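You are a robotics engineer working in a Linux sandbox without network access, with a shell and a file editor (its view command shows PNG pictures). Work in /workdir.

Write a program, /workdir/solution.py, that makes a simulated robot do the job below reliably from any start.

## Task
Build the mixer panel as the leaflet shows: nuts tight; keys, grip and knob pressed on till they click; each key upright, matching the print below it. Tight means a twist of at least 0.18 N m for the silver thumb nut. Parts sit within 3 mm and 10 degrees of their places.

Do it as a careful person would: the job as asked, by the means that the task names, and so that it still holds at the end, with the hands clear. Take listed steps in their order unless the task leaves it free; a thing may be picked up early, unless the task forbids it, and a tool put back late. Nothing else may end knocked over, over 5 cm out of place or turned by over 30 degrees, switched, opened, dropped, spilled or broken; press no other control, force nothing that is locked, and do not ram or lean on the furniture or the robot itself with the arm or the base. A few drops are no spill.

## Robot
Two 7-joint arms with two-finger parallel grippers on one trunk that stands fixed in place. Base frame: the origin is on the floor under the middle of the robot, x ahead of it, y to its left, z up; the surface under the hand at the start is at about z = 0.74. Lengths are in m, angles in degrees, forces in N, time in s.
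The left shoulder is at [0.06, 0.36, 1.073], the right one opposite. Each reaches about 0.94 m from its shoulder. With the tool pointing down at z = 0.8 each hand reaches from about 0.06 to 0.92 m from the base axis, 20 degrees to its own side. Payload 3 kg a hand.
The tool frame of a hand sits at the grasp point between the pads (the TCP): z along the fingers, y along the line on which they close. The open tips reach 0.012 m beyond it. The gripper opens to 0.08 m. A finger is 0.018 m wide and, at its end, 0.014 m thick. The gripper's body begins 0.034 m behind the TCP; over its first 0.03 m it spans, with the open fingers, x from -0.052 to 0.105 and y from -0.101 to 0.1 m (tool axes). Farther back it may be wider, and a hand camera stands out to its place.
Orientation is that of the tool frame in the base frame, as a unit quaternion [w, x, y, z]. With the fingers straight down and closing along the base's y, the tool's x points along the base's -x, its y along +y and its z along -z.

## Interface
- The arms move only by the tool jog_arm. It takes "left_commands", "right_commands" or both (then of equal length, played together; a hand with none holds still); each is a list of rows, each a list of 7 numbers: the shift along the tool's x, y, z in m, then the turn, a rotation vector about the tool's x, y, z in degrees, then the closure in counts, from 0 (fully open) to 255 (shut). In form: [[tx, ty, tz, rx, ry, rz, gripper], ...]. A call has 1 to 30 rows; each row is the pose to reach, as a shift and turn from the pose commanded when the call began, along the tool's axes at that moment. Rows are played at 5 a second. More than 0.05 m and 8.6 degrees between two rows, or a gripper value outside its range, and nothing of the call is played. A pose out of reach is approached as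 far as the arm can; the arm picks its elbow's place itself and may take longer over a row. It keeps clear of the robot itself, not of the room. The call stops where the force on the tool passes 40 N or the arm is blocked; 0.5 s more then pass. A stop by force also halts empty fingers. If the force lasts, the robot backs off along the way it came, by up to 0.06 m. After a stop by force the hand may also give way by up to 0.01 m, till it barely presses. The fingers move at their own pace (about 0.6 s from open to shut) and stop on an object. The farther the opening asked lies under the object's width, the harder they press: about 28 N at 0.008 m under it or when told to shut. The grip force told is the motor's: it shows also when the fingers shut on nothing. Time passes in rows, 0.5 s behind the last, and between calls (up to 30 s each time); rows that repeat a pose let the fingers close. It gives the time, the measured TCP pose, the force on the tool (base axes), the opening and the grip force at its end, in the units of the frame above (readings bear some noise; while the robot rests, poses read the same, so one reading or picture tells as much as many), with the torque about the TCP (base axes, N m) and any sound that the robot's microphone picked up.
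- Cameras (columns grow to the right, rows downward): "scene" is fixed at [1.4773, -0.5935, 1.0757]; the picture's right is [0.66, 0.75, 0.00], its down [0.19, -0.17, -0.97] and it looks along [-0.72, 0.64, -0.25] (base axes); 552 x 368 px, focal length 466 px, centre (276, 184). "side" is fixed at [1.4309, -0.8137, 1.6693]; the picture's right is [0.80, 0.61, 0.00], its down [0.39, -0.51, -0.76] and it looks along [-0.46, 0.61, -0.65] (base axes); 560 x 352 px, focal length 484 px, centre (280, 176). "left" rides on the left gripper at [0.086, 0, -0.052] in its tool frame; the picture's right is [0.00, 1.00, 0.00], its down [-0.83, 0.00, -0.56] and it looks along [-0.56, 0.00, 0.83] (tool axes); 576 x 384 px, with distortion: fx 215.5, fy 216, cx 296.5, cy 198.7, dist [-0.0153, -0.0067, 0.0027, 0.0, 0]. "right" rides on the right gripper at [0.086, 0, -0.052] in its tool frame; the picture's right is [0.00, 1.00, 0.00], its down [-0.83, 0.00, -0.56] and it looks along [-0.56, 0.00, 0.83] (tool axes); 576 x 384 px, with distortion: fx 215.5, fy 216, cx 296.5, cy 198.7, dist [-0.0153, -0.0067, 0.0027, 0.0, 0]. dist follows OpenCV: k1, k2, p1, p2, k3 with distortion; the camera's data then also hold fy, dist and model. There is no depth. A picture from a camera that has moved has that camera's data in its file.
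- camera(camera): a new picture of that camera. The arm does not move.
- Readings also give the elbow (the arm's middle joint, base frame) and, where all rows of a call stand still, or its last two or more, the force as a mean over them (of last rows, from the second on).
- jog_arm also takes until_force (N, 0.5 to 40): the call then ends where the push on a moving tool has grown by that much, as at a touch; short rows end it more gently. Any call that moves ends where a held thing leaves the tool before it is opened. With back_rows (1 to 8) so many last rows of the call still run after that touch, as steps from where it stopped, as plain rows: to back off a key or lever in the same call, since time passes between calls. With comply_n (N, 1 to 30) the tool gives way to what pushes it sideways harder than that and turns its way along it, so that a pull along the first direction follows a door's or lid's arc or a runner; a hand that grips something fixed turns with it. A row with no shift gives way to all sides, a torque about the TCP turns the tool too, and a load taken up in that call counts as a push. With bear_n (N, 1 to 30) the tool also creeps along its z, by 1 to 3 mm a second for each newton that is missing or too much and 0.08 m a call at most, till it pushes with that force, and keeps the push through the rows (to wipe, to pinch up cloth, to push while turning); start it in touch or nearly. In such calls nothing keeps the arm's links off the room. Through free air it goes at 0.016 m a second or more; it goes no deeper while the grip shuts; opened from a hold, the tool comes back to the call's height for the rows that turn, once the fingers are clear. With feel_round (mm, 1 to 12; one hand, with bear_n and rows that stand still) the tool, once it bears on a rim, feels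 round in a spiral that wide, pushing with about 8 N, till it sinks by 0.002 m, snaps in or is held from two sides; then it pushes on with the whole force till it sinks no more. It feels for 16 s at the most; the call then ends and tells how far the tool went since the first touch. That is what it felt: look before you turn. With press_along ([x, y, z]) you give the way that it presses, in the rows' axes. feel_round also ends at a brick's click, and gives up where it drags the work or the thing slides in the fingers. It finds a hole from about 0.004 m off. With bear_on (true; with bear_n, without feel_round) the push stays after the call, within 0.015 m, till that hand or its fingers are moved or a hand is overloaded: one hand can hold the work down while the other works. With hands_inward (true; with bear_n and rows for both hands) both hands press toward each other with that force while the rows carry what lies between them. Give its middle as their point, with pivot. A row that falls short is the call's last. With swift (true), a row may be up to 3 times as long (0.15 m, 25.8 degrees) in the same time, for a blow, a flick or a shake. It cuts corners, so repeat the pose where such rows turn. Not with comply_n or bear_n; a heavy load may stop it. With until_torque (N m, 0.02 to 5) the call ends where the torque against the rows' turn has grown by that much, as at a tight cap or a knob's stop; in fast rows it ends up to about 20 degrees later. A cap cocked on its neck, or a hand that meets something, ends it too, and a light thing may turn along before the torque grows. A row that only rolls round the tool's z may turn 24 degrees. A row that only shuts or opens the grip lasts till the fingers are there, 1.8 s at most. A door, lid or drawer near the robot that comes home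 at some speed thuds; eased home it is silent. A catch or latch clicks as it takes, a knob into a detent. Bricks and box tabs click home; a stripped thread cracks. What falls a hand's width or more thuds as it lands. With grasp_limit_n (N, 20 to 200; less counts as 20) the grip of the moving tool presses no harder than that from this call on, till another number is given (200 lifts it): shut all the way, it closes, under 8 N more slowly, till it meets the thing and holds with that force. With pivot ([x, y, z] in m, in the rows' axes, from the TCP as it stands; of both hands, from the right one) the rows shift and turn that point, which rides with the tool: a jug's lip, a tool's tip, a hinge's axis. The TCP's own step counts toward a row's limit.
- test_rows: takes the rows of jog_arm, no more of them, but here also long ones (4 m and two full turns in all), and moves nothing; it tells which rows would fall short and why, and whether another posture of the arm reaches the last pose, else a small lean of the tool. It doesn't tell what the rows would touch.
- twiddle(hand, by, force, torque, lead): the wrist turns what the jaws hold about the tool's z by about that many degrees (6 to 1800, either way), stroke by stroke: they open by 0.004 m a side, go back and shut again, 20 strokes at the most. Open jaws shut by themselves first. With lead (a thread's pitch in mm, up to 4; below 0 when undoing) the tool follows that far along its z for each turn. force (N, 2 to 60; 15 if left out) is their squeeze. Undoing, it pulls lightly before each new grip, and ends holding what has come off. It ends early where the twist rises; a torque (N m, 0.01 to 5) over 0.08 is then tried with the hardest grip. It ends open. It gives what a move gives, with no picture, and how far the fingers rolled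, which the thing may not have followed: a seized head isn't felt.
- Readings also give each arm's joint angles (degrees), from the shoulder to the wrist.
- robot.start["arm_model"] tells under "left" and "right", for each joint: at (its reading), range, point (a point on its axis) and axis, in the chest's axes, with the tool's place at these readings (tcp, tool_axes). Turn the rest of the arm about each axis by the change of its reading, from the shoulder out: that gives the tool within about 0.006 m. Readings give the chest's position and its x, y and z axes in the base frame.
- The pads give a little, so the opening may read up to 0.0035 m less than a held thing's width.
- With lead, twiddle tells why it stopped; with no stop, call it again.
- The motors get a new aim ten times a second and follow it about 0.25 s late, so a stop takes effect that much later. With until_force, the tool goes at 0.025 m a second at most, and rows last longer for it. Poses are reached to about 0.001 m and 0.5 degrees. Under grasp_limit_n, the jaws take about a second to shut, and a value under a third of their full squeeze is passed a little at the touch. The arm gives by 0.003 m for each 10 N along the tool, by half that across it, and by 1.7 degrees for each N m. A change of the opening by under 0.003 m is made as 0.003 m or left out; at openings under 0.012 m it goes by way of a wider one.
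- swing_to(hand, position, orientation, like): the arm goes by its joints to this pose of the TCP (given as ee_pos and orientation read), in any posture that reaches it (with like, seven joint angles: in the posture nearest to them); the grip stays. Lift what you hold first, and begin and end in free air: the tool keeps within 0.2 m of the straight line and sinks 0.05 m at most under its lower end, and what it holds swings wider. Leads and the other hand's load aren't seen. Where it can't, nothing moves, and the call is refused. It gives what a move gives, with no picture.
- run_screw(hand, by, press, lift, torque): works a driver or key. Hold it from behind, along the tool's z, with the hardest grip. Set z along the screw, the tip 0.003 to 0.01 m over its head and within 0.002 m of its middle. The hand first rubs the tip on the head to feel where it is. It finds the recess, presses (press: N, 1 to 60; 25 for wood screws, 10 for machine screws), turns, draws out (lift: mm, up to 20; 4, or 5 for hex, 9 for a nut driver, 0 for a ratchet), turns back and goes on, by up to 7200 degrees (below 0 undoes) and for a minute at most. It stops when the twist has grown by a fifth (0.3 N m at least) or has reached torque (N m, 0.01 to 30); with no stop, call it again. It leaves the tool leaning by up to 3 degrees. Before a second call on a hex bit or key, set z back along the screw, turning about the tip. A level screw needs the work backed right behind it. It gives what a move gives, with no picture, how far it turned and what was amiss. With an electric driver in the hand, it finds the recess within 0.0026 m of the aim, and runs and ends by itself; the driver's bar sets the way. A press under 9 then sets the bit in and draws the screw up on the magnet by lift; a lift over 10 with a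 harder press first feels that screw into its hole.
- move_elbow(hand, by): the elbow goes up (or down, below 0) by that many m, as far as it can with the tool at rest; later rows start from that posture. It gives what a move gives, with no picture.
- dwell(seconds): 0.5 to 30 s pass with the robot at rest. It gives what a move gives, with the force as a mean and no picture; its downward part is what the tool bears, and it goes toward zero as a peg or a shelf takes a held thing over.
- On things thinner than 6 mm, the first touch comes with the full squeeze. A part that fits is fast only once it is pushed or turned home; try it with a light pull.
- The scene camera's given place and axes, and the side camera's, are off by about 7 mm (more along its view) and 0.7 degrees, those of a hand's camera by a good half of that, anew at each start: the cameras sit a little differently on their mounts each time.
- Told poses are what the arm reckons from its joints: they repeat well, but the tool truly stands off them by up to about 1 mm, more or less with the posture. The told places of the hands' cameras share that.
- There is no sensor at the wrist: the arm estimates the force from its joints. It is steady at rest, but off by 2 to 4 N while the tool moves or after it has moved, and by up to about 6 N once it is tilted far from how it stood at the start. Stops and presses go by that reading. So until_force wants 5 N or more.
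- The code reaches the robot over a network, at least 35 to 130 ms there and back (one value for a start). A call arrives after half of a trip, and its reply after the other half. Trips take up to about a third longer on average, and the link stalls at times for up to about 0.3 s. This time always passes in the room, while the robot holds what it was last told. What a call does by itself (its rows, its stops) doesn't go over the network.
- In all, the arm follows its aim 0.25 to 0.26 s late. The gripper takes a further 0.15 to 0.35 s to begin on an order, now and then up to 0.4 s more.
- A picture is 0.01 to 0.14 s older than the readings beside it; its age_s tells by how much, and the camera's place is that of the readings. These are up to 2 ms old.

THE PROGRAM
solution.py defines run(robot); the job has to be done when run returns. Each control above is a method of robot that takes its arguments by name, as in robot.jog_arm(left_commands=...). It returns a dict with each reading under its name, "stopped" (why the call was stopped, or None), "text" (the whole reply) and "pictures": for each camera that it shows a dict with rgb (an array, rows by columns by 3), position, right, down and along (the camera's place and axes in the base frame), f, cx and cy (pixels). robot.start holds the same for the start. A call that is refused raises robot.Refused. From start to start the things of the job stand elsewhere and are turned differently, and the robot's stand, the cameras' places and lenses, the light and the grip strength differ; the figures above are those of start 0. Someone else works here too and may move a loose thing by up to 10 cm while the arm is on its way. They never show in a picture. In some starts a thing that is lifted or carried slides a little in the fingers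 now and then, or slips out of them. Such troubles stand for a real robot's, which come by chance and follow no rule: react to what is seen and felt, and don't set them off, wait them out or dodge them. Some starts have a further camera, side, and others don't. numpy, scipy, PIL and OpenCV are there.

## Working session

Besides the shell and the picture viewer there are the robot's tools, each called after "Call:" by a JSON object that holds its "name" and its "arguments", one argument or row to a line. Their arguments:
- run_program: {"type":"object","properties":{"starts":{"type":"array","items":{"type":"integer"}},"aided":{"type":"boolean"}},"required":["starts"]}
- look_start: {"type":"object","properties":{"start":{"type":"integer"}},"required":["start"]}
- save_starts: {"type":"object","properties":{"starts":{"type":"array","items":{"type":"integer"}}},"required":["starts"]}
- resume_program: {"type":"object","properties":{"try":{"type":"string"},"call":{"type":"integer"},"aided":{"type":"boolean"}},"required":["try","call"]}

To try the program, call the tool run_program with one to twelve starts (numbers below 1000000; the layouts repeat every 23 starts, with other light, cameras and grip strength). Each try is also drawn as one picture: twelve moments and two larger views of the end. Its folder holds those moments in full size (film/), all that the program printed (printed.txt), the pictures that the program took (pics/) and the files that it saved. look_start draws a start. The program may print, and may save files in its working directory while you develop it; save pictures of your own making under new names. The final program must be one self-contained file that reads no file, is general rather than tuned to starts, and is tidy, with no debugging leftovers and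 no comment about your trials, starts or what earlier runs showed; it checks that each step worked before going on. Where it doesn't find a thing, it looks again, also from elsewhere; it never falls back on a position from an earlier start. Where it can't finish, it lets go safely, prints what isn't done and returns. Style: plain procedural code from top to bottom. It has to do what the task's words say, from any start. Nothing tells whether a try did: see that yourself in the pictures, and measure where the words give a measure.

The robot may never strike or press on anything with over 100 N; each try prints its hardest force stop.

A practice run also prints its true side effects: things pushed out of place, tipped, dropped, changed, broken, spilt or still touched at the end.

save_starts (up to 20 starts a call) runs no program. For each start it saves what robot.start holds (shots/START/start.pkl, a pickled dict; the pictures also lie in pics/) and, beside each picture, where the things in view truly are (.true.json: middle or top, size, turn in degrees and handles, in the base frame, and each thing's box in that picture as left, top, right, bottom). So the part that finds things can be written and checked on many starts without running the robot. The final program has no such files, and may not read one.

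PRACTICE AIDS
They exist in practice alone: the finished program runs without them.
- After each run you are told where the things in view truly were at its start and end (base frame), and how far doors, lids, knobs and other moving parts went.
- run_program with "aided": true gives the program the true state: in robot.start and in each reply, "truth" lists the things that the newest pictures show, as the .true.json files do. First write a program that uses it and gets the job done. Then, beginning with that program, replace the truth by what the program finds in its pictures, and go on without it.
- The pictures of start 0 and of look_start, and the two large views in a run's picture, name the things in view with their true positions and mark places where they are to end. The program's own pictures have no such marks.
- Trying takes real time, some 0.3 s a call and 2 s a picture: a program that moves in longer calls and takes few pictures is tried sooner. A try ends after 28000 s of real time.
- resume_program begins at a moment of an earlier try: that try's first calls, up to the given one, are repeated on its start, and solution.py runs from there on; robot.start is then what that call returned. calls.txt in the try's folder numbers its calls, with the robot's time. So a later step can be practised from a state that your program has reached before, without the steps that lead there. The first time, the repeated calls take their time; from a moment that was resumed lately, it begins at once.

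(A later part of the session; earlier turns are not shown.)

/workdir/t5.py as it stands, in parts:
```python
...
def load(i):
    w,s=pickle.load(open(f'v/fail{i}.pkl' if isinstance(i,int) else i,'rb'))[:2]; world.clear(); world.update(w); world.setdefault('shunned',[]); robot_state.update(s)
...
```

```bash
cd /workdir && cat src/h_survey.py src/i_inspect.py
```

```text
# ---------------------------------------------------------------- finding things

def part_named(name):
    return next((part for part in world["parts"] if part["name"] == name), None)


def small_parts():
    return [part for part in world["parts"] if part["kind"] in PIECES]


def place_of(part):
    return middle_of(part["kind"], part["pose"]) if part["kind"] in PIECES else part["pose"][:3, 3]


def covered_boxes():
    """The boxes in whose pictures no loose small part is to be looked for."""
    rows = fixture_rows()
    for part in world["parts"]:
        if part["kind"] in BLOCKS:
            top = WALL_TOP if part["kind"] == "chassis" else 0.003
            rows += part_rows(part) + [box_row(part["pose"], (0, 0, *HALF_SIZE[part["kind"]], top), 0)]
        elif part["fitted"]:
            rows += part_rows(part)
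    return boxes_of(rows)


def panel():
    return part_named("chassis")["pose"]


def seat(x, y, z):
    return panel() @ pose_of([x, y, z])


def nut_on(stud):
    return next((part for part in small_parts() if part["fitted"] and part["kind"] == "nut"
                 and np.linalg.norm(apply(inverse(panel()), place_of(part))[:2] - stud) < 0.01), None)


def top_layer():
    return next(part for part in map(part_named, reversed(BLOCKS)) if part and (part["fitted"] or part["kind"] == "chassis"))


def flats_left():
    return [part for part in map(part_named, HANDLES) if part and not part["fitted"]]


def lies_on_panel(part):
    points = apply(inverse(panel()) @ part["pose"], outline(0, 0, *HALF_SIZE[part["kind"]], 0, 0.02)[:, :3])
    return within(*points.T[:2], (0, 0, *HALF_SIZE["chassis"]), -0.015).any() or gap(part["pose"], panel())[0] < 0.06


def move_panel(pose):
    """Enter the chassis' pose; what is fitted moves with it."""
    change = flat_pose(*pose[:2, 3], yaw_of(pose)) @ inverse(panel())
    for part in world["parts"]:
        if part["fitted"] or part["kind"] == "chassis":
            part["pose"] = change @ part["pose"]


def overview():
    """Views of the whole table from high above."""
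    views, near = [], min(HANDS, key=lambda hand: gap(robot_state[hand]["aim"], resting_pose(hand))[0] < 0.02)
    for hand in sorted(HANDS, key=lambda hand: hand != near):
        for x, y, pitch in ((0.74, 0.22, 3), (0.52, 0.33, 25)):
            travel(hand, tool_pose([x, y * SIDE[hand], 1.12], 0, pitch), WIDE_OPEN, make_room="inland" in world)
            views.append(look(hand))
    return views


def map_room(views):
    shares = colour_map(views)
    table = spot_table(shares)
    world.update(inland=ndimage.distance_transform_edt(table) * CELL, fixtures=spot_fixtures(views, shares, table), margins={})


def list_large(views):
    """Enter the panel and the large parts that are not yet on it. Gives the names of those not found."""
    missing = []
    for name in reversed(BLOCKS):
        part = part_named(name)
        of_panel = part is not None and (part["fitted"] or name == "chassis")
        if of_panel and (part is not top_layer() or any(map(lies_on_panel, flats_left()))):
            continue
        level = part["pose"][2, 3] if of_panel else TABLE
        pose, score = best_match(colour_map(views, level), lambda x, y: pattern(name, x, y), 0.19, world["inland"] > 0.02, z=level)
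        if of_panel and gap(pose, part["pose"])[1] > 90:
            pose = pose @ flat_pose(0, 0, 180, 0)
        if score < 0.42:
            missing.append(name)
        elif part is None:
            world["parts"].append({"name": name, "kind": name, "pose": pose, "exact": False, "fitted": False})
        elif gap(pose, part["pose"])[0] > 0.012 or gap(pose, part["pose"])[1] > 6:
            move_panel(pose) if of_panel else part.update(pose=pose)
            part["exact"] = False
    return missing


def loose_parts():
    return [part for part in small_parts() if not part["fitted"]]


def strike_off(parts):
    world["parts"] = [part for part in world["parts"] if not any(part is other for other in parts)]


def list_small(views, anew=True):
    """Enter the loose small parts in these views; what is known of one that has not moved is kept."""
    unseen = loose_parts()
    for kind, place in spot_small(views, covered_boxes()):
        same = [part for part in loose_parts() if np.linalg.norm(place_of(part)[:2] - place[:2]) < 0.012
                and part["kind"] in (kind, "white" if kind == "nut" else kind)]
        unseen = [part for part in unseen if not any(part is other for other in same)]
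        if not same:
            world["parts"].append({"name": None, "kind": kind, "pose": resting(kind, *place[:2], 0), "exact": False,
                                   "fitted": False})
    strike_off(unseen if anew else [])


def closer_looks(place):
    """Views from lower down that cover the table piece by piece, beginning near a place."""
    spots = np.stack([MAP_X, MAP_Y, np.full_like(MAP_X, TABLE)], -1)[10::36, 4::48].reshape(-1, 3)
    for spot in sorted(spots[cell_values(world["inland"], spots) > 0], key=lambda spot: np.linalg.norm(spot - place)):
        choices = [(slant / 15 + strain + effort(hand, tool) / 2, hand, tool)
                   for hand in HANDS for tool, slant, strain in vantage_points(hand, spot, (0.28,))]
        if choices and distances(spot[None], boxes_of(fixture_rows())).min(initial=1) > -0.04:
            yield look_from(*min(choices, key=lambda choice: choice[0])[1:])


def search():
    """Look over the table and list all parts anew."""
    views = overview()
    map_room(views)
    missing = list_large(views)
    for view in closer_looks(np.array([0.8, 0.0, TABLE])) if missing else ():
        views.append(view)
        missing = list_large(views)
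        if not missing:
            break
    if missing:
        raise Trouble(f"not found: {', '.join(missing)}")
    list_small(views)
    world["outdated"] = False


def spot_near(views, part, level=None):
    """A rough pose of a large part that lies at most a hand's width from where it was."""
    near = np.hypot(MAP_X - part["pose"][0, 3], MAP_Y - part["pose"][1, 3]) < 0.13
    yaws = np.arange(-87, 88, 3) + yaw_of(part["pose"])
    yaws = yaws if part["fitted"] or part["kind"] == "chassis" else np.r_[yaws, yaws + 180]
    level = part["pose"][2, 3] if level is None else level
    return best_match(colour_map(views, level), lambda x, y: pattern(part["kind"], x, y), 0.19, near, yaws, level)[0]


def calibrate(hand):
    """Find how this hand's camera truly sits, from views all round the nearest flat part."""
    for part in sorted(map(part_named, ("plate", "board")), key=lambda p: np.linalg.norm(place_of(p) - shoulder_of(hand))):
        points = apply(part["pose"], EDGES[part["kind"]][::5, :3])
        choices = [(tool, strain + 6 * (1 - in_picture(hand, tool, points)))
                   for tool, _, strain in vantage_points(hand, place_of(part), (0.17, 0.24))
                   if in_picture(hand, tool, points) > 0.55]
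        chosen = []
        while choices and len(chosen) < 6:
            chosen.append(max(choices, key=lambda c: min([100] + [gap(c[0], tool)[1] + 150 * gap(c[0], tool)[0]
                                                                 for tool in chosen]) - 8 * c[1])[0])
        views = []
        for tool in sorted(chosen, key=lambda tool: posture(hand, tool)["roll"]):
            views.append(look_from(hand, tool))
            if len(views) == 1:
                part["pose"] = spot_near(views, part)
        robot_state[hand]["correction"] = solve_mount(views, part["kind"], part["pose"])
        if robot_state[hand]["correction"] is not None:
            views = [view_of(hand, view["picture"]) for view in views]
            part["pose"] = fit_edges(views, EDGES[part["kind"]], part["pose"])[0]
            return
        if views and gap(spot_near(views[-1:], part), part["pose"])[0] > 0.015:
            raise Moved(f"the {part['name']} is not where it was")
    raise Trouble(f"the {hand} hand's camera could not be calibrated")


def survey():
    """Map the room, calibrate both cameras and list the parts."""
    if not world["parts"]:
        for hand in HANDS:
            slide(hand, raised(tcp(hand), max(0.0, 1.12 - tcp(hand)[2, 3])), jaws=WIDE_OPEN)
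        search()
    for hand in HANDS[::-1]:
        if robot_state[hand]["correction"] is None:
            calibrate(hand)
    search()


# ---------------------------------------------------------------- looking at one part

def place_in(view, part):
    """Where the patch lies that may be this small part."""
    allowed = (view["free"] > 0) & ~hidden_by(view, covered_boxes(), 0)
    places = [place for place, _, _ in patches(view, part["kind"], allowed)
              if np.linalg.norm((place - place_of(part))[:2]) < 0.025]
    return min(places or [place_of(part)], key=lambda place: np.linalg.norm(place - place_of(part)))


def measure_small(view, part):
    """Enter the exact pose of a small part of which it is known how it lies."""
    kind, known, place = part["kind"], part["pose"], place_in(view, part)
    if is_lying(known):
        pose, overlap = fit_outline(view, kind, resting(kind, *place[:2], axis_yaw(known), roll_of(known)))
        sound = gap(pose, known)[1] < 25
    else:
        pose, overlap = fit_resting(view, kind, place, roll_of(known))
        sound = face_evidence(view, kind, pose) > -0.1
        if kind in KEYS and is_upright(pose):
            part["name"], pose, legible = read_legend(view, kind, pose)
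            sound = legible > 0.55
    part["exact"] = bool(sound and overlap > 0.75)
    if not part["exact"]:
        raise Moved(f"a {kind} part is not where it was")
    part["pose"] = pose


def measure_large(view, part):
    """Enter the exact pose of a large part. The board or the plate may have fallen and lie askew."""
    model = EDGES[part["kind"]]
    guesses = [spot_near([view], part), part["pose"]]
    fits = [fit_edges([view], model, flat_pose(*guess[:2, 3], yaw_of(guess)), (12, 8, 5, 3, 2, 1.5)) for guess in guesses]
    pose = fits[int(fits[1][1] > fits[0][1] + 0.1)][0]
    afloat, share, _ = fit_edges([view], model, pose, (3, 2, 1.5), (0, 1, 2, 5))
    if abs(afloat[2, 3] - pose[2, 3]) > 0.003:
        share = 0.0
    if share < 0.7 and part["kind"] != "chassis":
        guesses = [part["pose"]] + [nudged(rough, np.r_[0, 0, 0, lean, 0])
                                    for rough in (spot_near([view], part, TABLE + height) for height in (0.012, 0.03, 0.045))
                                    for lean in ((0, 0), (0.2, 0), (-0.2, 0), (0, 0.12), (0, -0.12))]
        askew, met, _ = max((fit_edges([view], model, guess, (20, 14, 10, 7, 5, 3, 2, 1.5), range(6)) for guess in guesses),
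                            key=lambda fit: fit[1])
        if met > share + 0.1 and is_askew(askew):
            pose, share = askew, met
    if share < 0.55:
        part["exact"] = False
        raise Moved(f"the {part['name']} is not where it was")
    part.update(pose=pose, exact=True)


def is_askew(pose):
    return pose[2, 3] > TABLE + 0.003 or tilt_of(pose) > 1.5


def measure_panel(view):
    """Enter where the panel stands, by the edges of its top layer."""
    layer = top_layer()
    if layer["kind"] == "chassis":
        return measure_large(view, layer)
    standing = np.array([row for part in world["parts"] if part["fitted"] for row in part_rows(part)])
    hidden = hidden_by(view, standing, 2, layer["pose"][2, 3] + 0.004)
    if robot_state[view["hand"]]["load"] is not None:
        hidden |= silhouette(view, apply(view["tool"], robot_state[view["hand"]]["load"]), 6)
    open_view = {**view, "free": view["free"] * ~hidden}
    for guess, least, reach in ((lambda: layer["pose"], 0.0, 0.003), (lambda: layer["pose"], 0.15, 0.03),
                                (lambda: spot_near([view], layer), 0.15, 0.2)):
        pose, share, _ = fit_edges([open_view], EDGES[layer["kind"]], guess(), (10, 6, 3, 2, 1.5), (0, 1, 2, 5), 0.002, least)
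        if share > 0.5 and abs(pose[2, 3] - layer["pose"][2, 3]) < 0.003 and gap(pose, layer["pose"])[0] < reach:
            return move_panel(pose)
    raise Moved("the panel is not where it was")


def best_vantage(part, hands=HANDS, near=None):
    """A hand and a tool pose for a close look at a part, best near a given pose of the tool."""
    small = part["kind"] in PIECES
    points = apply(part["pose"], np.vstack(PIECES[part["kind"]]) if small else EDGES[part["kind"]][::4, :3])
    for distances in ((0.125,), (0.17, 0.22)) if small else ((0.15, 0.21), (0.28,)):
        choices = [(slant / 15 + strain + 8 * (1 - in_picture(hand, tool, points))
                    + (effort(hand, tool) if near is None else 2 * effort(hand, tool, near)), hand, tool)
                   for hand in hands for tool, slant, strain in vantage_points(hand, place_of(part), distances)]
        if choices:
            return min(choices, key=lambda choice: choice[0])[1:]
    raise NoWay(f"no hand gets a look at the {part['name'] or part['kind']}")


def inspect(part, hands=HANDS, near=None):
    (measure_small if part["kind"] in PIECES else measure_large)(look_from(*best_vantage(part, hands, near)), part)


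def inspect_panel(hands=HANDS, near=None):
    """Measure the panel, and keep its picture to tell later whether something has fallen on it."""
    hand, tool = best_vantage(top_layer(), hands, near)
    view = look_from(hand, tool)
    measure_panel(view)
    world["panel picture"] = {"view": view, "tool": tool, "panel": panel(), "fitted": fitted_count()}


def fitted_count():
    return sum(part["fitted"] + part.get("tight", 0) for part in world["parts"])


def panel_picture():
    """The last picture of the panel, if the panel is still as it shows."""
    kept = world.get("panel picture")
    return kept if kept and kept["fitted"] == fitted_count() and gap(kept["panel"], panel())[0] < 0.003 else None


def side_look(kind, pose, views):
    """A slanted view of a small part from a new side, of an end face if it is lying; None if there is none."""
    place, choices = middle_of(kind, pose), []
    known = np.array([unit(view["camera"][:3, 3] - place) for view in views])
    for hand in HANDS:
        for tool, _, strain in vantage_points(hand, place, (0.125,)):
            sight = unit((tool @ NOMINAL_MOUNT)[:3, 3] - place)
            facing = min(0.8, abs(sight[:2] @ unit(pose[:2, 2]))) if is_lying(pose) else min(0.6, np.hypot(*sight[:2]))
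            if np.linalg.norm(known - sight, axis=1).min() > 0.4 and facing > 0.4:
                choices.append((strain + effort(hand, tool) / 2 - 20 * facing, hand, tool))
    return look_from(*min(choices, key=lambda choice: choice[0])[1:]) if choices else None


def examine(part):
    """Find what a small part is and how it lies: from above and, while that is in doubt, from the side."""
    views = [look_from(*best_vantage(part))]
    place = place_in(views[0], part)
    kinds = ("nut", "white") if part["kind"] in ("nut", "white") else (part["kind"],)
    guesses = [[0.06 * is_upright(pose), kind, pose] for kind in kinds for pose in ways_to_lie(views[0], kind, place)]
    while guesses and views[-1] is not None:
        for guess in guesses:
            guess[0] += 2 * fit_outline(views[-1], *guess[1:], free=False)[1] + face_evidence(views[-1], *guess[1:])
        guesses.sort(key=lambda guess: -guess[0])
        if len(views) == 5 or len(guesses) == 1 or guesses[0][0] - guesses[1][0] > 0.24:
            break
        views.append(side_look(*guesses[0][1:], views))
    if not guesses:
        raise Moved(f"a {part['kind']} part is not where it was")
    _, kind, pose = guesses[0]
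    part.update(kind=kind, name=kind, pose=pose)
    measure_small(views[0], part)


def confirm(part):
    """Look at a small part from close by, unless that is done. One that isn't there is struck off the list."""
    try:
        if not part["exact"]:
            examine(part)
    except Moved:
        strike_off([part])
    return part["exact"]


def find_front(chassis):
    """Turn the chassis' frame so that the orange stripe is on its front wall."""
    along = np.linspace(-0.12, 0.12, 25)
    walls = [apply(chassis["pose"], np.c_[along, np.full(25, 0.075 * side), np.full(25, 0.006)]) for side in (-1, 1)]
    choices = []
    for hand, (number, wall) in itertools.product(HANDS, enumerate(walls)):
        outward = chassis["pose"][:3, 1] * (2 * number - 1)
        for target in (wall[5], wall[19]):
            for tool, _, strain in vantage_points(hand, target, (0.17, 0.26)):
                facing = unit((tool @ NOMINAL_MOUNT)[:3, 3] - target) @ outward
                if facing > 0.3:
                    choices.append((strain + effort(hand, tool) - 5 * min(facing, 0.6) - 4 * in_picture(hand, tool, wall),
                                    hand, number, tool))
    bare = [0, 0]
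    while choices:
        _, hand, number, tool = min(choices, key=lambda choice: choice[0])
        view = look_from(hand, tool)
        strip = np.stack([walls[number] + [0, 0, z] for z in np.arange(-0.008, 0.018, 0.001)])
        tint = lookup(view["tint"], project(view, strip))
        in_sight = lookup(view["free"], project(view, strip)).min(0) > 0.99
        orange = ((tint[..., 0] > 0.9) & (tint[..., 1] < 0.7 * tint[..., 0])).any(0)[in_sight]
        dark = (np.median(tint[10:20, :, 2], 0) < -0.2)[in_sight]
        bare[number] += in_sight.sum() > 10 and dark.mean() > 0.7 and orange.mean() < 0.2
        if in_sight.sum() > 6 and orange.mean() > 0.6:
            front = number
        elif bare[number] >= 2 or bare[number] and all(choice[2] == number for choice in choices):
            front = 1 - number
        else:
            others = [choice for choice in choices if choice[2] != number]
            choices = others + [(cost + 3, *rest) for cost, *rest in choices if rest[1] == number and gap(rest[2], tool)[1] > 30]
            continue
        chassis["pose"] = chassis["pose"] @ flat_pose(0, 0, 180 * front, 0)
        world["front known"] = True
        return
    raise Trouble("the chassis' front can't be told")
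```

```bash
cd /workdir && sed -n 1,215p src/k_shift.py
```

```text
# ---------------------------------------------------------------- making room

UPRIGHT_REACH = 0.775   # how far from its shoulder a hand works with the fingers straight down


def footprint_row(kind, pose, margin=0.0):
    return box_row(pose, (0, 0, *HALF_SIZE[kind], 0.05), margin)


def solid_rows(part):
    """The boxes that a large part has to stay clear of when it slides."""
    return boxes_of(fixture_rows(), [footprint_row(other["kind"], other["pose"]) for other in world["parts"]
                                     if other["kind"] in BLOCKS and other is not part and not other["fitted"]])


def in_the_way(zone):
    """The loose small parts that lie in a zone of boxes."""
    return [part for part in loose_parts()
            if distances(place_of(part)[None], zone).min() < (0.026 if part["kind"] == "grip" else 0.015)]


def free_spots(part, zone, prices):
    """Places on the table with room round them, outside a zone; the cheapest first."""
    spots = np.stack([MAP_X, MAP_Y, np.full_like(MAP_X, TABLE)], -1)[::3, ::3].reshape(-1, 3)
    reach = np.min([stretch(hand, spots) for hand in HANDS], 0)
    spots = spots[(cell_values(world["inland"], spots) > 0.04) & (reach < 0.84) & (reach > 0.3) & (spots[:, 0] > 0.3)]
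    room = distances(spots, np.vstack([obstacles(part), zone])).min(1) - (0.012 if part["kind"] == "grip" else 0)
    spots, room = spots[room > 0.022], room[room > 0.022]
    cramped = (0.07 - distances(spots, boxes_of(fixture_rows())).min(1, initial=1)).clip(0)
    chosen = []
    for spot in spots[np.argsort(prices(spots) + (0.045 - room).clip(0) * 25 + 15 * cramped)]:
        if all(np.linalg.norm(spot - other) > 0.028 for other in chosen):
            chosen.append(spot)
            yield spot


def set_aside(part, zone, prices, then=None, roll=None):
    """Move a small part to a free spot; then(pose) tells whether what is to follow can be done from there."""
    kind, pose = part["kind"], part["pose"]
    taking = workable(part, ways_to_hold(kind, pose), "source", twins(kind, pose), 16 if roll is None else None)
    if not taking and then is None and roll is None:
        taking = workable(part, ways_to_hold(kind, pose, awkward=True), "source", twins(kind, pose), 6)
    roll = roll_of(pose) if roll is None else roll
    for spot in itertools.islice(free_spots(part, zone, prices), 25 if taking else 0):
        targets = [resting(kind, *spot[:2], yaw, roll) for yaw in range(0, 360, 15)]
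        for _ in range(1 if kind in ("nut", "knob") and roll == 0 else 8):
            plan = best_way(part, taking, "target", targets)
            if plan is None:
                break
            if then is None or then(plan["target"]):
                carry_to_table(part, plan)
                return True
            targets = [target for target in targets if gap(target, plan["target"])[1] > 25]
    return False


def prices_near(place, hands=None):
    """Prices of spots: low near a place, and where one hand works easily, or else each of the given hands."""
    def prices(spots):
        shortfalls = {hand: (0.04 - cell_values(work_margin(hand), spots)).clip(0) for hand in HANDS}
        if hands is None:
            return np.linalg.norm(spots - place, axis=1) + 3 * np.minimum(*shortfalls.values())
        return 0.2 * np.linalg.norm(spots - place, axis=1) + sum(8 * shortfalls[hand] for hand in hands)
    return prices


def clear_out(zone, reserved):
    """Move the small parts that lie in a zone to spots outside the reserved one."""
    while in_the_way(zone):
        for part in sorted(in_the_way(zone), key=lambda p: min(effort(h, tool_pose(place_of(p), 0)) for h in HANDS)):
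            if not confirm(part) or set_aside(part, np.vstack([zone, reserved]), prices_near(place_of(part))):
                break
        else:
            if not make_room_round(in_the_way(zone)[0], np.vstack([zone, reserved])):
                raise NoWay("a small part can't be moved out of the way")


def make_room_round(part, zone):
    """Move a neighbour away from a small part that no hand can take. Tells whether there was one to move."""
    place = place_of(part)
    around = boxes_of(zone, [box_row(flat_pose(*place[:2], 0), (0, 0, 0.04, 0.04, 0.02), 0)])
    for other in sorted(loose_parts(), key=lambda other: np.linalg.norm(place_of(other) - place))[1:]:
        if np.linalg.norm(place_of(other) - place) < 0.06 and (not confirm(other) or set_aside(other, around, prices_near(place))):
            return True
    return False


# ---------------------------------------------------------------- sliding the chassis into reach

SLIDING_RADIUS = 0.135  # the lever of the table's friction against turning
STROKE_STEP = 0.02


def placed(states, points):
    """Points of the chassis, for states of x, y and yaw in radians."""
    cos, sin = np.cos(states[:, 2:]), np.sin(states[:, 2:])
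    x, y = np.array(points)[:, :2].T
    return np.stack([states[:, :1] + cos * x - sin * y, states[:, 1:2] + sin * x + cos * y], -1)


def local_places(states, points):
    """Where places on the table lie in the chassis' frame, for each state."""
    cos, sin = np.cos(states[:, 2:]), np.sin(states[:, 2:])
    x, y = np.moveaxis(points - states[:, None, :2], -1, 0)
    return np.stack([cos * x + sin * y, cos * y - sin * x], -1)


def room_map(boxes):
    """Per cell, the distance to these boxes at the table's level."""
    cells = np.stack([MAP_X, MAP_Y, np.full_like(MAP_X, TABLE)], -1).reshape(-1, 3)
    return np.min([distances(cells, np.array([box]))[:, 0] for box in boxes] + [np.full(len(cells), 1.0)], 0).reshape(MAP_X.shape)


def work_margin(hand):
    """Per cell, by how much the hand can work there with the fingers straight down; below 0 where it can't."""
    if hand not in world["margins"]:
        fixtures, cells = boxes_of(fixture_rows()), np.stack([MAP_X, MAP_Y], -1)
        coarse = np.full(MAP_X[::5, ::5].shape, 0.05, np.float32)
        for cell in map(tuple, np.argwhere(stretch(hand, cells[::5, ::5]) < UPRIGHT_REACH + 0.03)):
            place = np.append(cells[::5, ::5][cell], TABLE + 0.04)
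            arm = posture(hand, tool_pose(place, bearing(hand, place)))
            if arm is not None:
                coarse[cell] = least_distance(arm["limbs"], fixtures, arm["radius"])
        world["margins"][hand] = np.min([ndimage.map_coordinates(coarse, np.indices(MAP_X.shape) / 5, order=1, mode="nearest") - 0.01,
                                        UPRIGHT_REACH - stretch(hand, cells), stretch(hand, cells) - 0.3, MAP_X - 0.27,
                                        room_map(fixtures) - 0.068], 0)
    return world["margins"][hand]


def common_ground():
    """Places on the table where one hand can pass a small part to the other."""
    both = (np.minimum(*map(work_margin, HANDS)) > 0.004) & (world["inland"] > 0.04)
    return np.c_[MAP_X[both], MAP_Y[both], np.full(both.sum(), TABLE)]


def work_left():
    """The places on the panel where something is still to be done."""
    done = [part["name"] for part in small_parts() if part["fitted"]]
    return [stud for stud in STUDS if not (nut_on(stud) or {}).get("tight")] \
        + [place for name, place in PLACES.items() if name not in done]


def margin_of(states):
    """By how much the work left lies where the hands can do it, and the chassis leaves common ground free."""
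    margin = cell_values(np.maximum(*map(work_margin, HANDS)), placed(states, work_left())).min(1)
    if len(common_ground()):
        ends = cv2.convexHull(common_ground()[:, :2].astype(np.float32))[:, 0]
        margin = np.minimum(margin, (np.abs(local_places(states, ends)) - HALF_SIZE["chassis"]).max((1, 2)) - 0.04)
    return margin


def drawbacks(states, least):
    """What it costs, in strokes, to go on with the chassis standing so; infinite where the next work can't be done.

    For the board and the plate alone it may stand where it has to be moved on from. It should not bar their
    way, nor stand beyond the hand on whose side they lie.
    """
    margin = margin_of(states)
    costs = np.where(margin > least, 60 * (0.015 - margin).clip(0), 9 if flats_left() else np.inf)
    for part in flats_left():
        place = apply(part["pose"], [*HANDLES[part["kind"]], 0])
        own = [hand for hand in HANDS if cell_values(work_margin(hand), place) > 0.02] \
            or [min(HANDS, key=lambda hand: stretch(hand, place))]
        reached = {hand: cell_values(work_margin(hand), placed(states, [HANDLES[part["kind"]]])[:, 0]) > least for hand in HANDS}
        costs += np.where(np.any([reached[hand] for hand in own], 0), 0, np.where(reached["left"] | reached["right"], 3, np.inf))
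        crossed = np.vstack([apply(pose, outline(0, 0, *HALF_SIZE[part["kind"]], 0, 0.05)[:, :3]) for pose in corridor(part)])
        barring = np.abs(local_places(states[costs < np.inf], crossed[:, :2])) - HALF_SIZE["chassis"] < 0.005 + least
        costs[costs < np.inf] += 12 * barring.all(-1).any(1)
    return costs


def spread(states):
    """States as points whose distance tells how far the studs have to go."""
    return np.c_[states[:, :2], 0.14 * np.cos(states[:, 2]), 0.14 * np.sin(states[:, 2])]


def dragged(states, studs, pulls):
    """The states after these studs are pulled a short way: the chassis trails like a sledge on a rope."""
    for _ in range(2):
        cos, sin = np.cos(states[:, 2]), np.sin(states[:, 2])
        lever = np.c_[cos * studs[:, 0] - sin * studs[:, 1], sin * studs[:, 0] + cos * studs[:, 1]]
        yaw = states[:, 2] + (lever[:, 0] * pulls[:, 1] - lever[:, 1] * pulls[:, 0]) / 2 / (SLIDING_RADIUS ** 2 + (lever ** 2).sum(1))
        cos, sin = np.cos(yaw), np.sin(yaw)
        states = np.c_[states[:, :2] + lever + pulls / 2
                       - np.c_[cos * studs[:, 0] - sin * studs[:, 1], sin * studs[:, 0] + cos * studs[:, 1]], yaw]
    return states


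def plan_strokes(chassis, banned):
    """Pulls on the studs that bring the chassis into reach: for each the stud and the poses on the way."""
    start = np.array([[*chassis["pose"][:2, 3], np.radians(yaw_of(chassis["pose"]))]])
    best = (drawbacks(start, -0.004)[0] - 1, [])
    if best[0] < 1:
        return []
    fixtures = room_map(fixture_rows())
    rim = outline(0, 0, *HALF_SIZE["chassis"], 0, 0.04)[:, :2].tolist() + (np.sign(STUDS) * HALF_SIZE["chassis"]).tolist()
    room = np.minimum(room_map(solid_rows(chassis)), world["inland"])
    needed = np.minimum(0.02, cell_values(room, placed(start, rim))[0] - 0.004)
    goals = np.stack(np.meshgrid(np.arange(0.3, 0.85, 0.01), np.arange(-0.5, 0.5, 0.02), np.radians(range(0, 360, 6))), -1)
    goals = goals.reshape(-1, 3)[cell_values(room, placed(goals.reshape(-1, 3), rim)).min(1) > 0.02]
    goals = KDTree(np.c_[spread(goals), drawbacks(goals, 0.002).clip(0, 300) / 35])
    small = np.array([place_of(part)[:2] for part in loose_parts()]).reshape(-1, 2)
    moves = np.array([(*stud, *(STROKE_STEP * heading(angle)[:2])) for stud in STUDS for angle in range(0, 360, 20)])
    beam, paths, costs, touched = start, [[]], np.zeros(1), np.zeros((1, len(small)), bool)
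    for depth in range(9):
        parent, move = (index.ravel() for index in np.indices((len(beam), len(moves))))
        states, cost, swept, ends = beam[parent], costs[parent] + 1, touched[parent], []
        first = placed(states, STUDS)[np.arange(len(move)), move // 18]
        for count in range(1, 13):
            states = dragged(states, moves[move, :2], moves[move, 2:])
            stud = first + count * moves[move, 2:]
            reach = np.min([np.maximum(stretch(hand, first), stretch(hand, stud)) for hand in HANDS], 0)
            good = (cell_values(room, placed(states, rim)) > needed).all(1) & (reach < 0.835) & (stud[:, 0] > 0.25) \
```

```bash
cd /workdir && cat src/d_small.py; cat t5.py; cat t16.py; python3 - <<'E'
import pickle
s=pickle.load(open('shots/0/start.pkl','rb'))
import pprint
pprint.pprint(s['arm_model'],width=200,compact=True)
E
```

```text
# ---------------------------------------------------------------- the small parts

COUNTS = {"nut": 4, "red": 4, "green": 4, "yellow": 1, "white": 1, "knob": 1, "grip": 1}
KEYS = ("red", "green", "yellow", "white")
KEY_HALF, KEY_TOP = 0.009, 0.016
NUT_RADIUS, NUT_TOP = 0.013, 0.017
KNOB_RADIUS, KNOB_TOP = 0.01, 0.02
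BAR_HALF, BAR_RADIUS, BAR_HEIGHT = 0.022, 0.008, 0.02


def barrel(radius, low, high):
    return np.vstack([circle(0, 0, radius, z, 20)[:, :3] for z in (low, high)])


# The convex pieces of each kind, standing as on the panel. A stray is any part that has fallen on the panel.
PIECES = {**{kind: [corners((-KEY_HALF, -KEY_HALF, 0), (KEY_HALF, KEY_HALF, KEY_TOP))] for kind in KEYS},
          "nut": [barrel(NUT_RADIUS, 0.006, NUT_TOP), barrel(0.007, 0, 0.006)],
          "knob": [barrel(KNOB_RADIUS, 0, KNOB_TOP)], "stray": [barrel(NUT_RADIUS, 0, KEY_TOP)],
          "grip": [barrel(BAR_RADIUS, -BAR_HALF, BAR_HALF)[:, [2, 0, 1]] + [0, 0, BAR_HEIGHT],
                   corners((-0.009, -0.0075, 0), (0.009, 0.0075, BAR_HEIGHT))]}
# How a part can lie on the table, as its roll about its own x; for each, the roll at which to let it go to right it.
ROLLS = {**dict.fromkeys(KEYS + ("knob",), {0: 0, 90: 22, 180: 112}),
         "nut": {0: 0, 45: 0, 90: 45, 180: 107}, "grip": {0: 0, 90: 10}}


def roll_of(pose):
    return round(np.degrees(np.arccos(np.clip(pose[2, 2], -1, 1))))


def is_upright(pose):
    return roll_of(pose) < 25


def is_lying(pose):
    return 25 <= roll_of(pose) < 155


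def outline_of(kind, pose):
    """The pieces of a part that stand out in a picture. The flanks of a standing nut mirror the table."""
    if kind != "nut" or is_lying(pose):
        return PIECES[kind]
    head, collar = PIECES[kind]
    return [head[20:]] if is_upright(pose) else [np.vstack([head[:20], collar[:20]])]


def likeness(view, kind):
    """Per pixel, from 0 to 1, how much it looks like a part of this kind."""
    red, green, light = np.moveaxis(view["tint"], -1, 0)

    def ramp(values, low, high):
        return np.clip((values - low) / (high - low), 0, 1)
    neutral = ramp(red, 0.08, 0.26) * ramp(red, 0.85, 0.7) * ramp(np.abs(green - 0.45 * red), 0.16, 0.1)
    if kind == "red":
        return ramp(red - 1.5 * green, 0.25, 0.75)
    if kind == "green":
        return ramp(green - 0.5 * red, 0.1, 0.36) * ramp(red, 0.95, 0.75)
    if kind == "yellow":
        return ramp(red, 0.55, 1.05) * ramp(green - 0.45 * red, 0.0, 0.15)
    if kind == "knob":
        return ramp(-red, 0.1, 0.4)
    if kind == "grip":
        return np.maximum(neutral * ramp(light, 0.25, 0.1), ramp(light, -0.85, -1.15) * ramp(red, -0.3, -0.15))
    return neutral * ramp(light, -0.55, -0.25)


def drawn(view, pieces, pose, pixels, grow=0.0):
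    """How far these pixels lie in the picture of a body, from 0 to 1."""
    depth = np.full(len(pixels), -np.inf)
    for piece in pieces:
        hull = cv2.convexHull(project(view, apply(pose, piece)).astype(np.float32), returnPoints=False)[:, 0]
        ends = project(view, apply(pose, piece[hull]))
        inward = unit(np.roll(ends, -1, 0) - ends) @ [[0, 1], [-1, 0]]
        depth = np.maximum(depth, (pixels @ inward.T - (ends * inward).sum(1)).min(1))
    return np.clip(0.5 + (depth + grow) / 2.5, 0, 1)


def filled(alike, near, convex):
    """The likeness of the largest patch nearby alone, with its legend or hole filled in."""
    labels, count = ndimage.label(cv2.morphologyEx((near & (alike > 0.5)).astype(np.uint8), cv2.MORPH_CLOSE, np.ones((3, 3))))
    if not count:
        return alike
    patch = (labels == 1 + np.argmax(np.bincount(labels.ravel())[1:])).astype(np.uint8)
    if convex:
        cv2.fillConvexPoly(patch, cv2.convexHull(cv2.findNonZero(patch)), 1)
    patch = ndimage.binary_fill_holes(patch).astype(np.uint8)
    return np.maximum(alike * cv2.dilate(patch, np.ones((5, 5))), cv2.erode(patch, np.ones((3, 3))))


def fit_outline(view, kind, pose, free=True):
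    """Slide and turn a part on its level till it covers its picture. Gives the pose and the overlap, 0 to 1."""
    if kind not in view["likeness"]:
        view["likeness"][kind] = likeness(view, kind)
    pieces, middle, shares = outline_of(kind, pose), pose_of(middle_of(kind, pose)), np.zeros(3)

    def moved(x, y, yaw):
        return middle @ flat_pose(0.005 * x * free, 0.005 * y * free, 29 * yaw * free, 0) @ inverse(middle) @ pose
    for margin in (8, 4) if free else (6,):
        near = np.any([silhouette(view, apply(moved(*shares), piece), margin) for piece in pieces], 0)
        rows, columns = np.nonzero(near & (view["free"] > 0))
        if len(rows) < 30:
            return pose, 0.0
        pixels, seen = np.c_[columns, rows].astype(float), filled(view["likeness"][kind], near, len(pieces) == 1)[rows, columns]
        fit = least_squares(lambda v: np.r_[drawn(view, pieces, moved(*v[1:]), pixels, v[0]) - seen, 2 * v[0], 0.3 * v[1:]],
                            np.r_[0, shares], x_scale=0.3, max_nfev=25 if free else 1, xtol=1e-3, ftol=1e-4)
        shares = fit.x[1:]
    model = drawn(view, pieces, moved(*shares), pixels, fit.x[0])
    return moved(*shares), float(np.minimum(model, seen).sum() / (np.maximum(model, seen).sum() + 1e-6))


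def resting(kind, x, y, yaw, roll=0.0, level=TABLE):
    """A part that rests on a level with its middle over x, y."""
    rolled = pose_of(np.zeros(3), turn("x", roll))
    return flat_pose(x, y, yaw, level) @ shifted(rolled, -np.append(middle_of(kind, rolled)[:2], bottom_of(kind, rolled)))


def middle_of(kind, pose):
    points = np.vstack(PIECES[kind])
    return apply(pose, (points.min(0) + points.max(0)) / 2)


def bottom_of(kind, pose):
    return apply(pose, np.vstack(PIECES[kind]))[:, 2].min()


def axis_yaw(pose):
    """The direction of a part's own x."""
    return float(np.degrees(np.arctan2(pose[1, 0], pose[0, 0])))


def fit_resting(view, kind, place, roll, level=TABLE):
    """The pose of a part that rests about there with this roll, and its overlap."""
    if kind in KEYS:
        yaws = (0, 30, 60)
    else:
        yaws = range(0, 180 if kind == "knob" or roll == 0 else 360, 45) if roll % 180 or kind == "grip" else (0,)
    return max((fit_outline(view, kind, resting(kind, *place[:2], yaw, roll, level)) for yaw in yaws), key=lambda fit: fit[1])


def ways_to_lie(view, kind, place):
    """The poses in which a part may lie about there, going by its outline alone."""
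    fits = []
    for roll in ROLLS[kind]:
        fits.append(fit_resting(view, kind, place, roll))
        pose, overlap = fits[-1]
        if roll % 180 and overlap > 0.6:
            fits += [fit_outline(view, kind, resting(kind, *middle_of(kind, pose)[:2], axis_yaw(pose) + yaw, roll))
                     for yaw in ((90, 180, 270) if kind in KEYS or kind == "knob" else (180,))]
    return [pose for pose, overlap in fits if overlap > max(0.7, max(fit[1] for fit in fits) - 0.14)]


# The strokes of the legends, in mm on the key's top; a word counts as one faint stroke.
UNDERLINE = [(-4, -6.4), (4, -6.4)]
DIGITS = {"1": [(-2.7, 4.3), (0.3, 6), (0.3, -3.6), (-2.8, -3.6), (3.2, -3.6)],
          "2": [(-2.8, 3.8), (-2, 5.5), (0, 6), (2, 5.5), (2.6, 3.6), (1.5, 1.5), (-1.8, -1.3), (-2.9, -3.6), (3.2, -3.6)],
          "3": [(-2.8, 4), (-1.8, 5.7), (0, 6), (2, 5.4), (2.4, 3.6), (1.4, 1.9), (-0.8, 1.3), (1.6, 0.8), (2.7, -1.2),
                (2, -3.2), (0, -3.8), (-2, -3.3), (-3, -1.8)],
          "4": [(1.6, -4), (1.6, 6), (1, 6), (-3.6, -1.4), (3.7, -1.4)]}
WORD = [(-5, 1.3), (5, 1.3)]


def sketch(*strokes):
    """A blurred picture, 15 mm square, of strokes given with their widths and strengths."""
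    canvas = np.zeros((150, 150), np.float32)
    for points, width, strength in strokes:
        cv2.polylines(canvas, [(np.array(points) * [10, -10] + 75).astype(np.int32)], False, strength, int(width * 10))
    return cv2.GaussianBlur(cv2.resize(canvas, (30, 30), interpolation=cv2.INTER_AREA), (0, 0), 1.0)


LEGENDS = {**{kind: {f"{kind} {digit}": sketch((UNDERLINE, 1.3, 1), (stroke, 1.7, 1)) for digit, stroke in DIGITS.items()}
              for kind in ("red", "green")},
           **{kind: {kind: sketch((UNDERLINE, 1.3, 1), (WORD, 4.2, 0.4))} for kind in ("yellow", "white")}}
HOLE = sketch(([(0, 0), (0, 0)], 7, 1))


def face_picture(view, pose, z):
    """A part's face at its own height z, 17 mm square, in logarithms of red, green and blue."""
    steps = np.arange(-16.5, 17) * 0.0005
    x, y = np.meshgrid(steps, -steps)
    return np.log(lookup(view["smooth"], project(view, apply(pose, np.stack([x, y, np.full_like(x, z)], -1)))) + 8)


def match(ink, drawing):
    """How well a face's ink matches a drawing, 1 at the most; faint ink counts for little."""
    ink = np.ascontiguousarray(ink, np.float32)
    return float(cv2.matchTemplate(ink, drawing, cv2.TM_CCOEFF_NORMED).max() * min(1.0, ink[3:-3, 3:-3].std() / 0.05))


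def read_legend(view, kind, pose):
    """What a key's top shows: its name, its pose with the legend upright, and how well that matches."""
    readings = []
    for quarter in range(4):
        turned = pose @ flat_pose(0, 0, 90 * quarter, 0)
        top = face_picture(view, turned, KEY_TOP)
        ink = np.exp(top[..., 2] - top[..., 2].mean()) if kind in ("red", "green") else -top[..., 0]
        readings += [(name, turned, match(ink, legend)) for name, legend in LEGENDS[kind].items()]
    return max(readings, key=lambda entry: entry[2])


def face_evidence(view, kind, pose):
    """How far the top or the underside, where one is in sight, looks as it should: from about -0.5 to 0.5."""
    facing = unit(view["camera"][:3, 3] - middle_of(kind, pose)) @ pose[:3, 2]
    weight = np.clip((abs(facing) - 0.35) / 0.25, 0, 1)
    if not weight or kind == "grip":
        return 0.0
    if facing > 0 and kind in KEYS:
        return weight * (max(0.0, read_legend(view, kind, pose)[2]) - 0.42)
    height = np.vstack(PIECES[kind])[:, 2].max() if facing > 0 else 0.0
    hole = max(0.0, match(-face_picture(view, pose, height).max(-1), HOLE)) - 0.42
    return weight * (min(0.05, -hole) if facing > 0 and kind == "knob" else hole)
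from dev import *
import sys
def why(hand,pose,op,boxes):
    a=posture(hand,pose)
    if a is None: return (-1,'reach')
    g={'fing':apply(pose,fingers_at(op)),'palm':apply(pose,PALM)}; F=boxes_of(fixture_rows())
    r=[(min(least_distance(v,boxes),v[:,2].min()-TABLE),k+('F' if least_distance(v,F)<=least_distance(v,boxes) else '')) for k,v in g.items()]+[(least_distance(a['limbs'],boxes,a['radius']),'limb')]
    return min(r)
def load(i):
    w,s=pickle.load(open(f'v/fail{i}.pkl' if isinstance(i,int) else i,'rb'))[:2]; world.clear(); world.update(w); world.setdefault('shunned',[]); robot_state.update(s)
def explain(i,name):
    load(i)
    p=min((p for p in loose_parts() if p['name']==name or p['kind']==name),key=lambda p:np.linalg.norm(place_of(p)-panel()[:3,3]))
    print(i,name,place_of(p).round(3),'leaflet local',apply(inverse(world['fixtures'][0][1]),place_of(p)).round(3))
    B=obstacles(p)
    place=PLACES.get(p['name']) or STUDS[sum(q['fitted'] for q in small_parts())]
    for h in HANDS:
        S=sorted(((min(why(h,raised(q@H,u),w_+.011,B) for u in (0,.02,.05)),round(tilt_of(q@H)),round(yaw_of(q@H))) for H,w_,c in holds(p['kind'],p['pose']) for q in twins(p['kind'],p['pose'])),reverse=True)
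        T=sorted(((min(why(h,raised(q@H,u),w_+.006,B) for u in (0,.02,.05)),round(tilt_of(q@H)),round(yaw_of(q@H))) for H,w_,c in holds(p['kind'],panel()) for q in twins(p['kind'],seat(*place,HOME[p['kind']])) if tilt_of(q@H)<24 and c<3),reverse=True)
        f=lambda S:[(round(a*1e3),b,c,d) for (a,b),c,d in S[:4]]
        print('  ',h,f(S),f(T))
if __name__=='__main__':
  for a in sys.argv[1:]: i,n=a.split(':'); explain(int(i) if i.isdigit() else i,n)
from t5 import *
from t1 import K
for s in range(0):
    T=[(min(stretch(h,np.array(t['centre'])) for h in HANDS),t['name'][:5]) for t in truth(s) if K[t['name']] in PIECES]
    if os.path.exists(f'worlds/{s}.pkl'): T+=[(min(stretch(h,place_of(p)) for h in HANDS),p['kind']) for p in pickle.load(open(f'worlds/{s}.pkl','rb'))['parts'] if p['kind'] in ('grip','knob','yellow')]
    print(s,[(round(a,3),b) for a,b in sorted(T)[::-1] if a>.82],end=' ')
print()
for p in (30,38,45,48,52,56):
    print(p,[max([r for r in np.arange(.8,.92,.001) if posture('left',tool_pose([.06+r,.36,.758],180+y,p))],default=np.float64(0)).round(3).item() for y in (0,4,8,15,-8,-15,-25)])
load(10); p=part_named('red 1'); print(place_of(p), stretch('left',place_of(p)), bearing('left',place_of(p)))
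import plot; plot.plot(name='map10'); load(19); plot.plot(name='map19')
a=cv2.imread('v/map10.png'); b=cv2.imread('v/map19.png'); cv2.imwrite('v/a.png',cv2.resize(np.vstack([a,b]),None,fx=.75,fy=.75,interpolation=cv2.INTER_AREA))
{'left': {'at': [13.11, -13.21, 6.34, 137.7, 1.72, 55.4, 18.33],
          'axis': [[0.0, 0.0, -1.0], [0.2269, 0.9739, 0.0], [0.2225, -0.0518, -0.9736], [0.3302, 0.9436, 0.0252], [-0.782, 0.2585, 0.5672], [0.3141, 0.9494, 0.0004], [-0.0008, -0.0002, 1.0]],
          'point': [[0.06, 0.36, 0.0], [0.06, 0.36, 0.0], [-0.0103, 0.3764, 0.3076], [0.0654, 0.3494, 0.3264], [0.4093, 0.2331, 0.1765], [0.4093, 0.2331, 0.1765], [0.4929, 0.2055, 0.0695]],
          'range': [[-164.0, 164.0], [-99.0, 99.0], [-164.0, 164.0], [6.0, 174.0], [-164.0, 164.0], [-33.0, 179.0], [-209.0, 119.0]],
          'slides': [False, False, False, False, False, False, False],
          'tcp': [0.493, 0.2055, -0.0305],
          'tool_axes': [[-1.0, -0.0003, -0.0008], [-0.0003, 1.0, 0.0002], [0.0008, 0.0002, -1.0]]},
 'right': {'at': [7.67, 14.79, 4.85, 113.22, -1.64, 52.16, 13.31],
           'axis': [[0.0, 0.0, 1.0], [-0.1335, 0.9911, 0.0], [0.2529, 0.0341, 0.9669], [-0.214, 0.9766, 0.0216], [0.7674, 0.1818, -0.6149], [-0.2313, 0.9729, -0.001], [-0.0014, -0.0014, -1.0]],
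           'point': [[0.06, -0.36, 0.0], [0.06, -0.36, 0.0], [0.1399, -0.3492, 0.3055], [0.2178, -0.3317, 0.2846], [0.5623, -0.2524, 0.1135], [0.5623, -0.2524, 0.1135], [0.6478, -0.2322, 0.0063]],
           'range': [[-164.0, 164.0], [-99.0, 99.0], [-164.0, 164.0], [6.0, 174.0], [-164.0, 164.0], [-33.0, 179.0], [-209.0, 119.0]],
           'slides': [False, False, False, False, False, False, False],
           'tcp': [0.6476, -0.2324, -0.0937],
           'tool_axes': [[-1.0, -0.001, 0.0014], [-0.001, 1.0, -0.0014], [-0.0014, -0.0014, -1.0]]}}
```

```bash
cd /workdir && cat src/z_dev.py; sed -n 100,104p runs/021_start10/log.txt | cut -c1-400; ls runs/021_start10 | grep -v '^p0' | head -50; head -5 runs/021_start10/calls.txt | cut -c1-300; grep -h LEANT runs/02*/log.txt | cut -c1-500
```

```text
import pickle, time, traceback, sys
LOG = open('log.txt', 'w')
def log(*a):
    print(f"[{len(CALLS)} {robot_state.get('readings', {}).get('clock', 0):.0f}s]", *a, file=LOG, flush=True)
CALLS = []
def mm(v): return np.round(np.asarray(v) * 1000, 1).tolist()
def brief(p): return f"{mm(p[:3, 3])} y{yaw_of(p):.1f} t{tilt_of(p):.1f}"
class Spy:
    def __init__(self, robot): self.r = robot; self.start = robot.start; self.Refused = robot.Refused
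    def __getattr__(self, name):
        def call(**k):
            r = getattr(self.r, name)(**k); CALLS.append(name)
            h = k.get('hand') or k.get('camera') or ('left' if 'left_commands' in k else 'right')
            st = [f.name for f in traceback.extract_stack()[-7:-1]]
            o = {a: b for a, b in k.items() if 'commands' not in a and a not in ('hand', 'camera')}
            if name == 'camera':
                arm = robot_state.get(h, {})
                pickle.dump((h, r['pictures'][h], dict(robot_state['readings'], text=''), arm.get('correction')), open(f'p{len(CALLS):04d}.pkl', 'wb'))
                log('camera', h, '/'.join(st[-4:]))
            elif h + '_ee_pos' in r:
                log(name, h, len(k.get(h + '_commands', [])), '/'.join(st[-4:-1]), o or '', mm(r[h + '_ee_pos']), 'F', r[h + '_wrist_force'], 'o', r[h + '_opening'], r[h + '_grip_force'], 'STOP ' + r['stopped'] if r['stopped'] else '',
                    {a: b for a, b in r.items() if not a.startswith(('left', 'right', 'chest')) and a not in ('text', 'pictures', 'truth', 'clock', 'stopped')} or '')
                if 'leant' in r['text']: log('LEANT', r[h + '_joint angles'], r[h + '_elbow'], r[h + '_orientation'])
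                if o or name != 'jog_arm' or r['stopped']: print('      ', ' | '.join(l for l in r['text'].splitlines() if not l.startswith(('left_', 'right_', 'chest', 'clock'))), file=LOG, flush=True)
            else: log(name, r.get('text'))
            return r
        return call
def checkpoint(name):
    pickle.dump((world, {k: v for k, v in robot_state.items() if k != 'robot'}, len(CALLS)), open(f'cp_{name}.pkl', 'wb'))
def restore(robot, path):
    w, s, n = pickle.load(open(path, 'rb')); world.clear(); world.update(w); robot_state.clear(); robot_state.update(s); robot_state['robot'] = robot; world.setdefault('shunned', []); CALLS[:] = [''] * n; note(robot.start)
def dump():
    for p in world['parts']: log('  ', p['kind'], p['name'], mm(place_of(p)), round(yaw_of(p['pose']), 1), p.get('exact'), p['fitted'])
def traced(name, show=lambda *a, **k: ''):
    f = globals()[name]
    def g(*a, **k):
        t0 = time.time(); r = f(*a, **k)
        log('>>', name, show(r, *a), f'{time.time() - t0:.1f}s'); return r
    g.__name__ = name; globals()[name] = g
traced('plan_strokes', lambda r, *a: [(int(m), len(p) - 1, brief(p[-1])) for m, s, p in r])
traced('measure_large', lambda r, v, p: (p['name'], brief(p['pose'])))
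traced('measure_small', lambda r, v, p: (p['name'], brief(p['pose'])))
traced('measure_panel', lambda r, v: brief(panel()))
traced('measure_in_hand', lambda r, v, p: mm(p['in_hand'][:3, 3]))
traced('lower', lambda r, *a: mm(r))
traced('take', lambda r, p, plan: (p['name'], plan['hand'], round(tilt_of(p['pose'] @ plan['hold'])), round(plan['cost'], 1), mm(difference(inverse(plan['hold']), p['in_hand']))))
traced('put_down', lambda r, p, t: (p['name'], brief(p['pose'])))
traced('search', lambda r: ' '.join(sorted(p['kind'] for p in loose_parts())))
traced('examine', lambda r, p: (p['name'], roll_of(p['pose']), brief(p['pose'])))
traced('stud_grip', lambda r, *a: r and (r[0], round(yaw_of(r[1][0])), round(tilt_of(r[1][0])), r[3]))
traced('stray_on_panel', lambda r, k: r is not None and brief(r))
_attempt, _print = attempt, print
def print(*a, **k):
    if 'file' not in k: log('TROUBLE', *a, '/'.join(f.name for f in traceback.extract_tb(sys.exc_info()[2])))
    _print(*a, **k)
STEP = [0]
def attempt(step, *a):
    STEP[0] += 1
    if STEP[0] <= world.get('step', 0): return
    _attempt(step, *a); world['step'] = STEP[0]; log('DONE', step.__name__, a); checkpoint(str(STEP[0]))
    if STEP[0] == 20: inspect_panel(); cv2.imwrite('final.png', world['panel picture']['view']['rgb'][..., ::-1].astype(np.uint8))
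_run, _connect = run, connect
RESUME = None
def connect(robot):
    st = robot.start
    if not RESUME or st.get('clock') == 0: return _connect(robot)
    def miss(path):
        s = pickle.load(open('/workdir/runs/' + path + '.pkl', 'rb'))[1]
        if 'clock' in st: return abs(st['clock'] - s['readings']['clock']) + np.abs(np.subtract(st['left_ee_pos'], s['readings']['left_ee_pos'])).sum()
        return min(np.abs(np.subtract(p['position'], s[h]['view']['picture']['position'])).sum() for h, p in st['pictures'].items())
    path = min(RESUME, key=miss); restore(robot, '/workdir/runs/' + path + '.pkl'); log('RESUMED', path, miss(path))
def run(robot):
    try: _run(Spy(robot))
    except Exception: log(traceback.format_exc()); _print(traceback.format_exc()[-300:])
    checkpoint('end'); _print('steps', world.get('step'), 'calls', len(CALLS))
[76 166s] jog_arm right 9 examine/look_from/travel  [585.0, -160.1, 796.9] F [1.2, -0.2, 0.5] o 0.0802 0.1  
[77 173s] camera right g/examine/look_from/look
[77 173s] >> measure_small ('green 3', '[583.7, -101.1, 740.0] y158.4 t0.0') 0.2s
[77 173s] >> examine ('green 3', 0, '[583.7, -101.1, 740.0] y158.4 t0.0') 7.8s
[78 173s] jog_arm right 21 inspect/look_from/travel  [620.3, -37.8, 820.5] F [1.2, -1.2, -0.6] o 0.0802 0.1  
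calls.txt
cp_1.pkl
cp_10.pkl
cp_2.pkl
cp_3.pkl
cp_4.pkl
cp_5.pkl
cp_6.pkl
cp_7.pkl
cp_8.pkl
cp_9.pkl
cp_end.pkl
film
film.png
log.txt
pics
printed.txt
solution.py
1 2.4 s jog_arm
2 4.6 s jog_arm
3 6.8 s jog_arm
4 6.8 s camera
5 9.1 s jog_arm
[105 232s] LEANT [23.4, 76.3, 29.0, 46.2, -25.8, 53.3, -32.2] [0.3419, 0.194, 1.078] [0.08, 0.609, 0.787, -0.056]
[106 233s] LEANT [22.3, 71.3, 29.6, 49.8, -25.1, 55.2, -31.6] [0.3431, 0.1999, 1.106] [0.079, 0.609, 0.787, -0.056]
[89 199s] LEANT [4.1, 24.3, 14.0, 142.4, -22.0, 15.2, -125.7] [0.261, 0.325, 1.328] [-0.001, 0.99, 0.139, -0.003]
[107 242s] LEANT [5.3, 25.1, 12.8, 141.9, -21.9, 14.7, -155.7] [0.2641, 0.3228, 1.325] [0.0, 0.993, -0.121, -0.001]
[485 1634s] LEANT [57.2, 60.0, -8.9, 81.9, 16.7, 15.1, -6.0] [0.241, 0.103, 1.1596] [0.191, 0.375, 0.903, -0.083]
```

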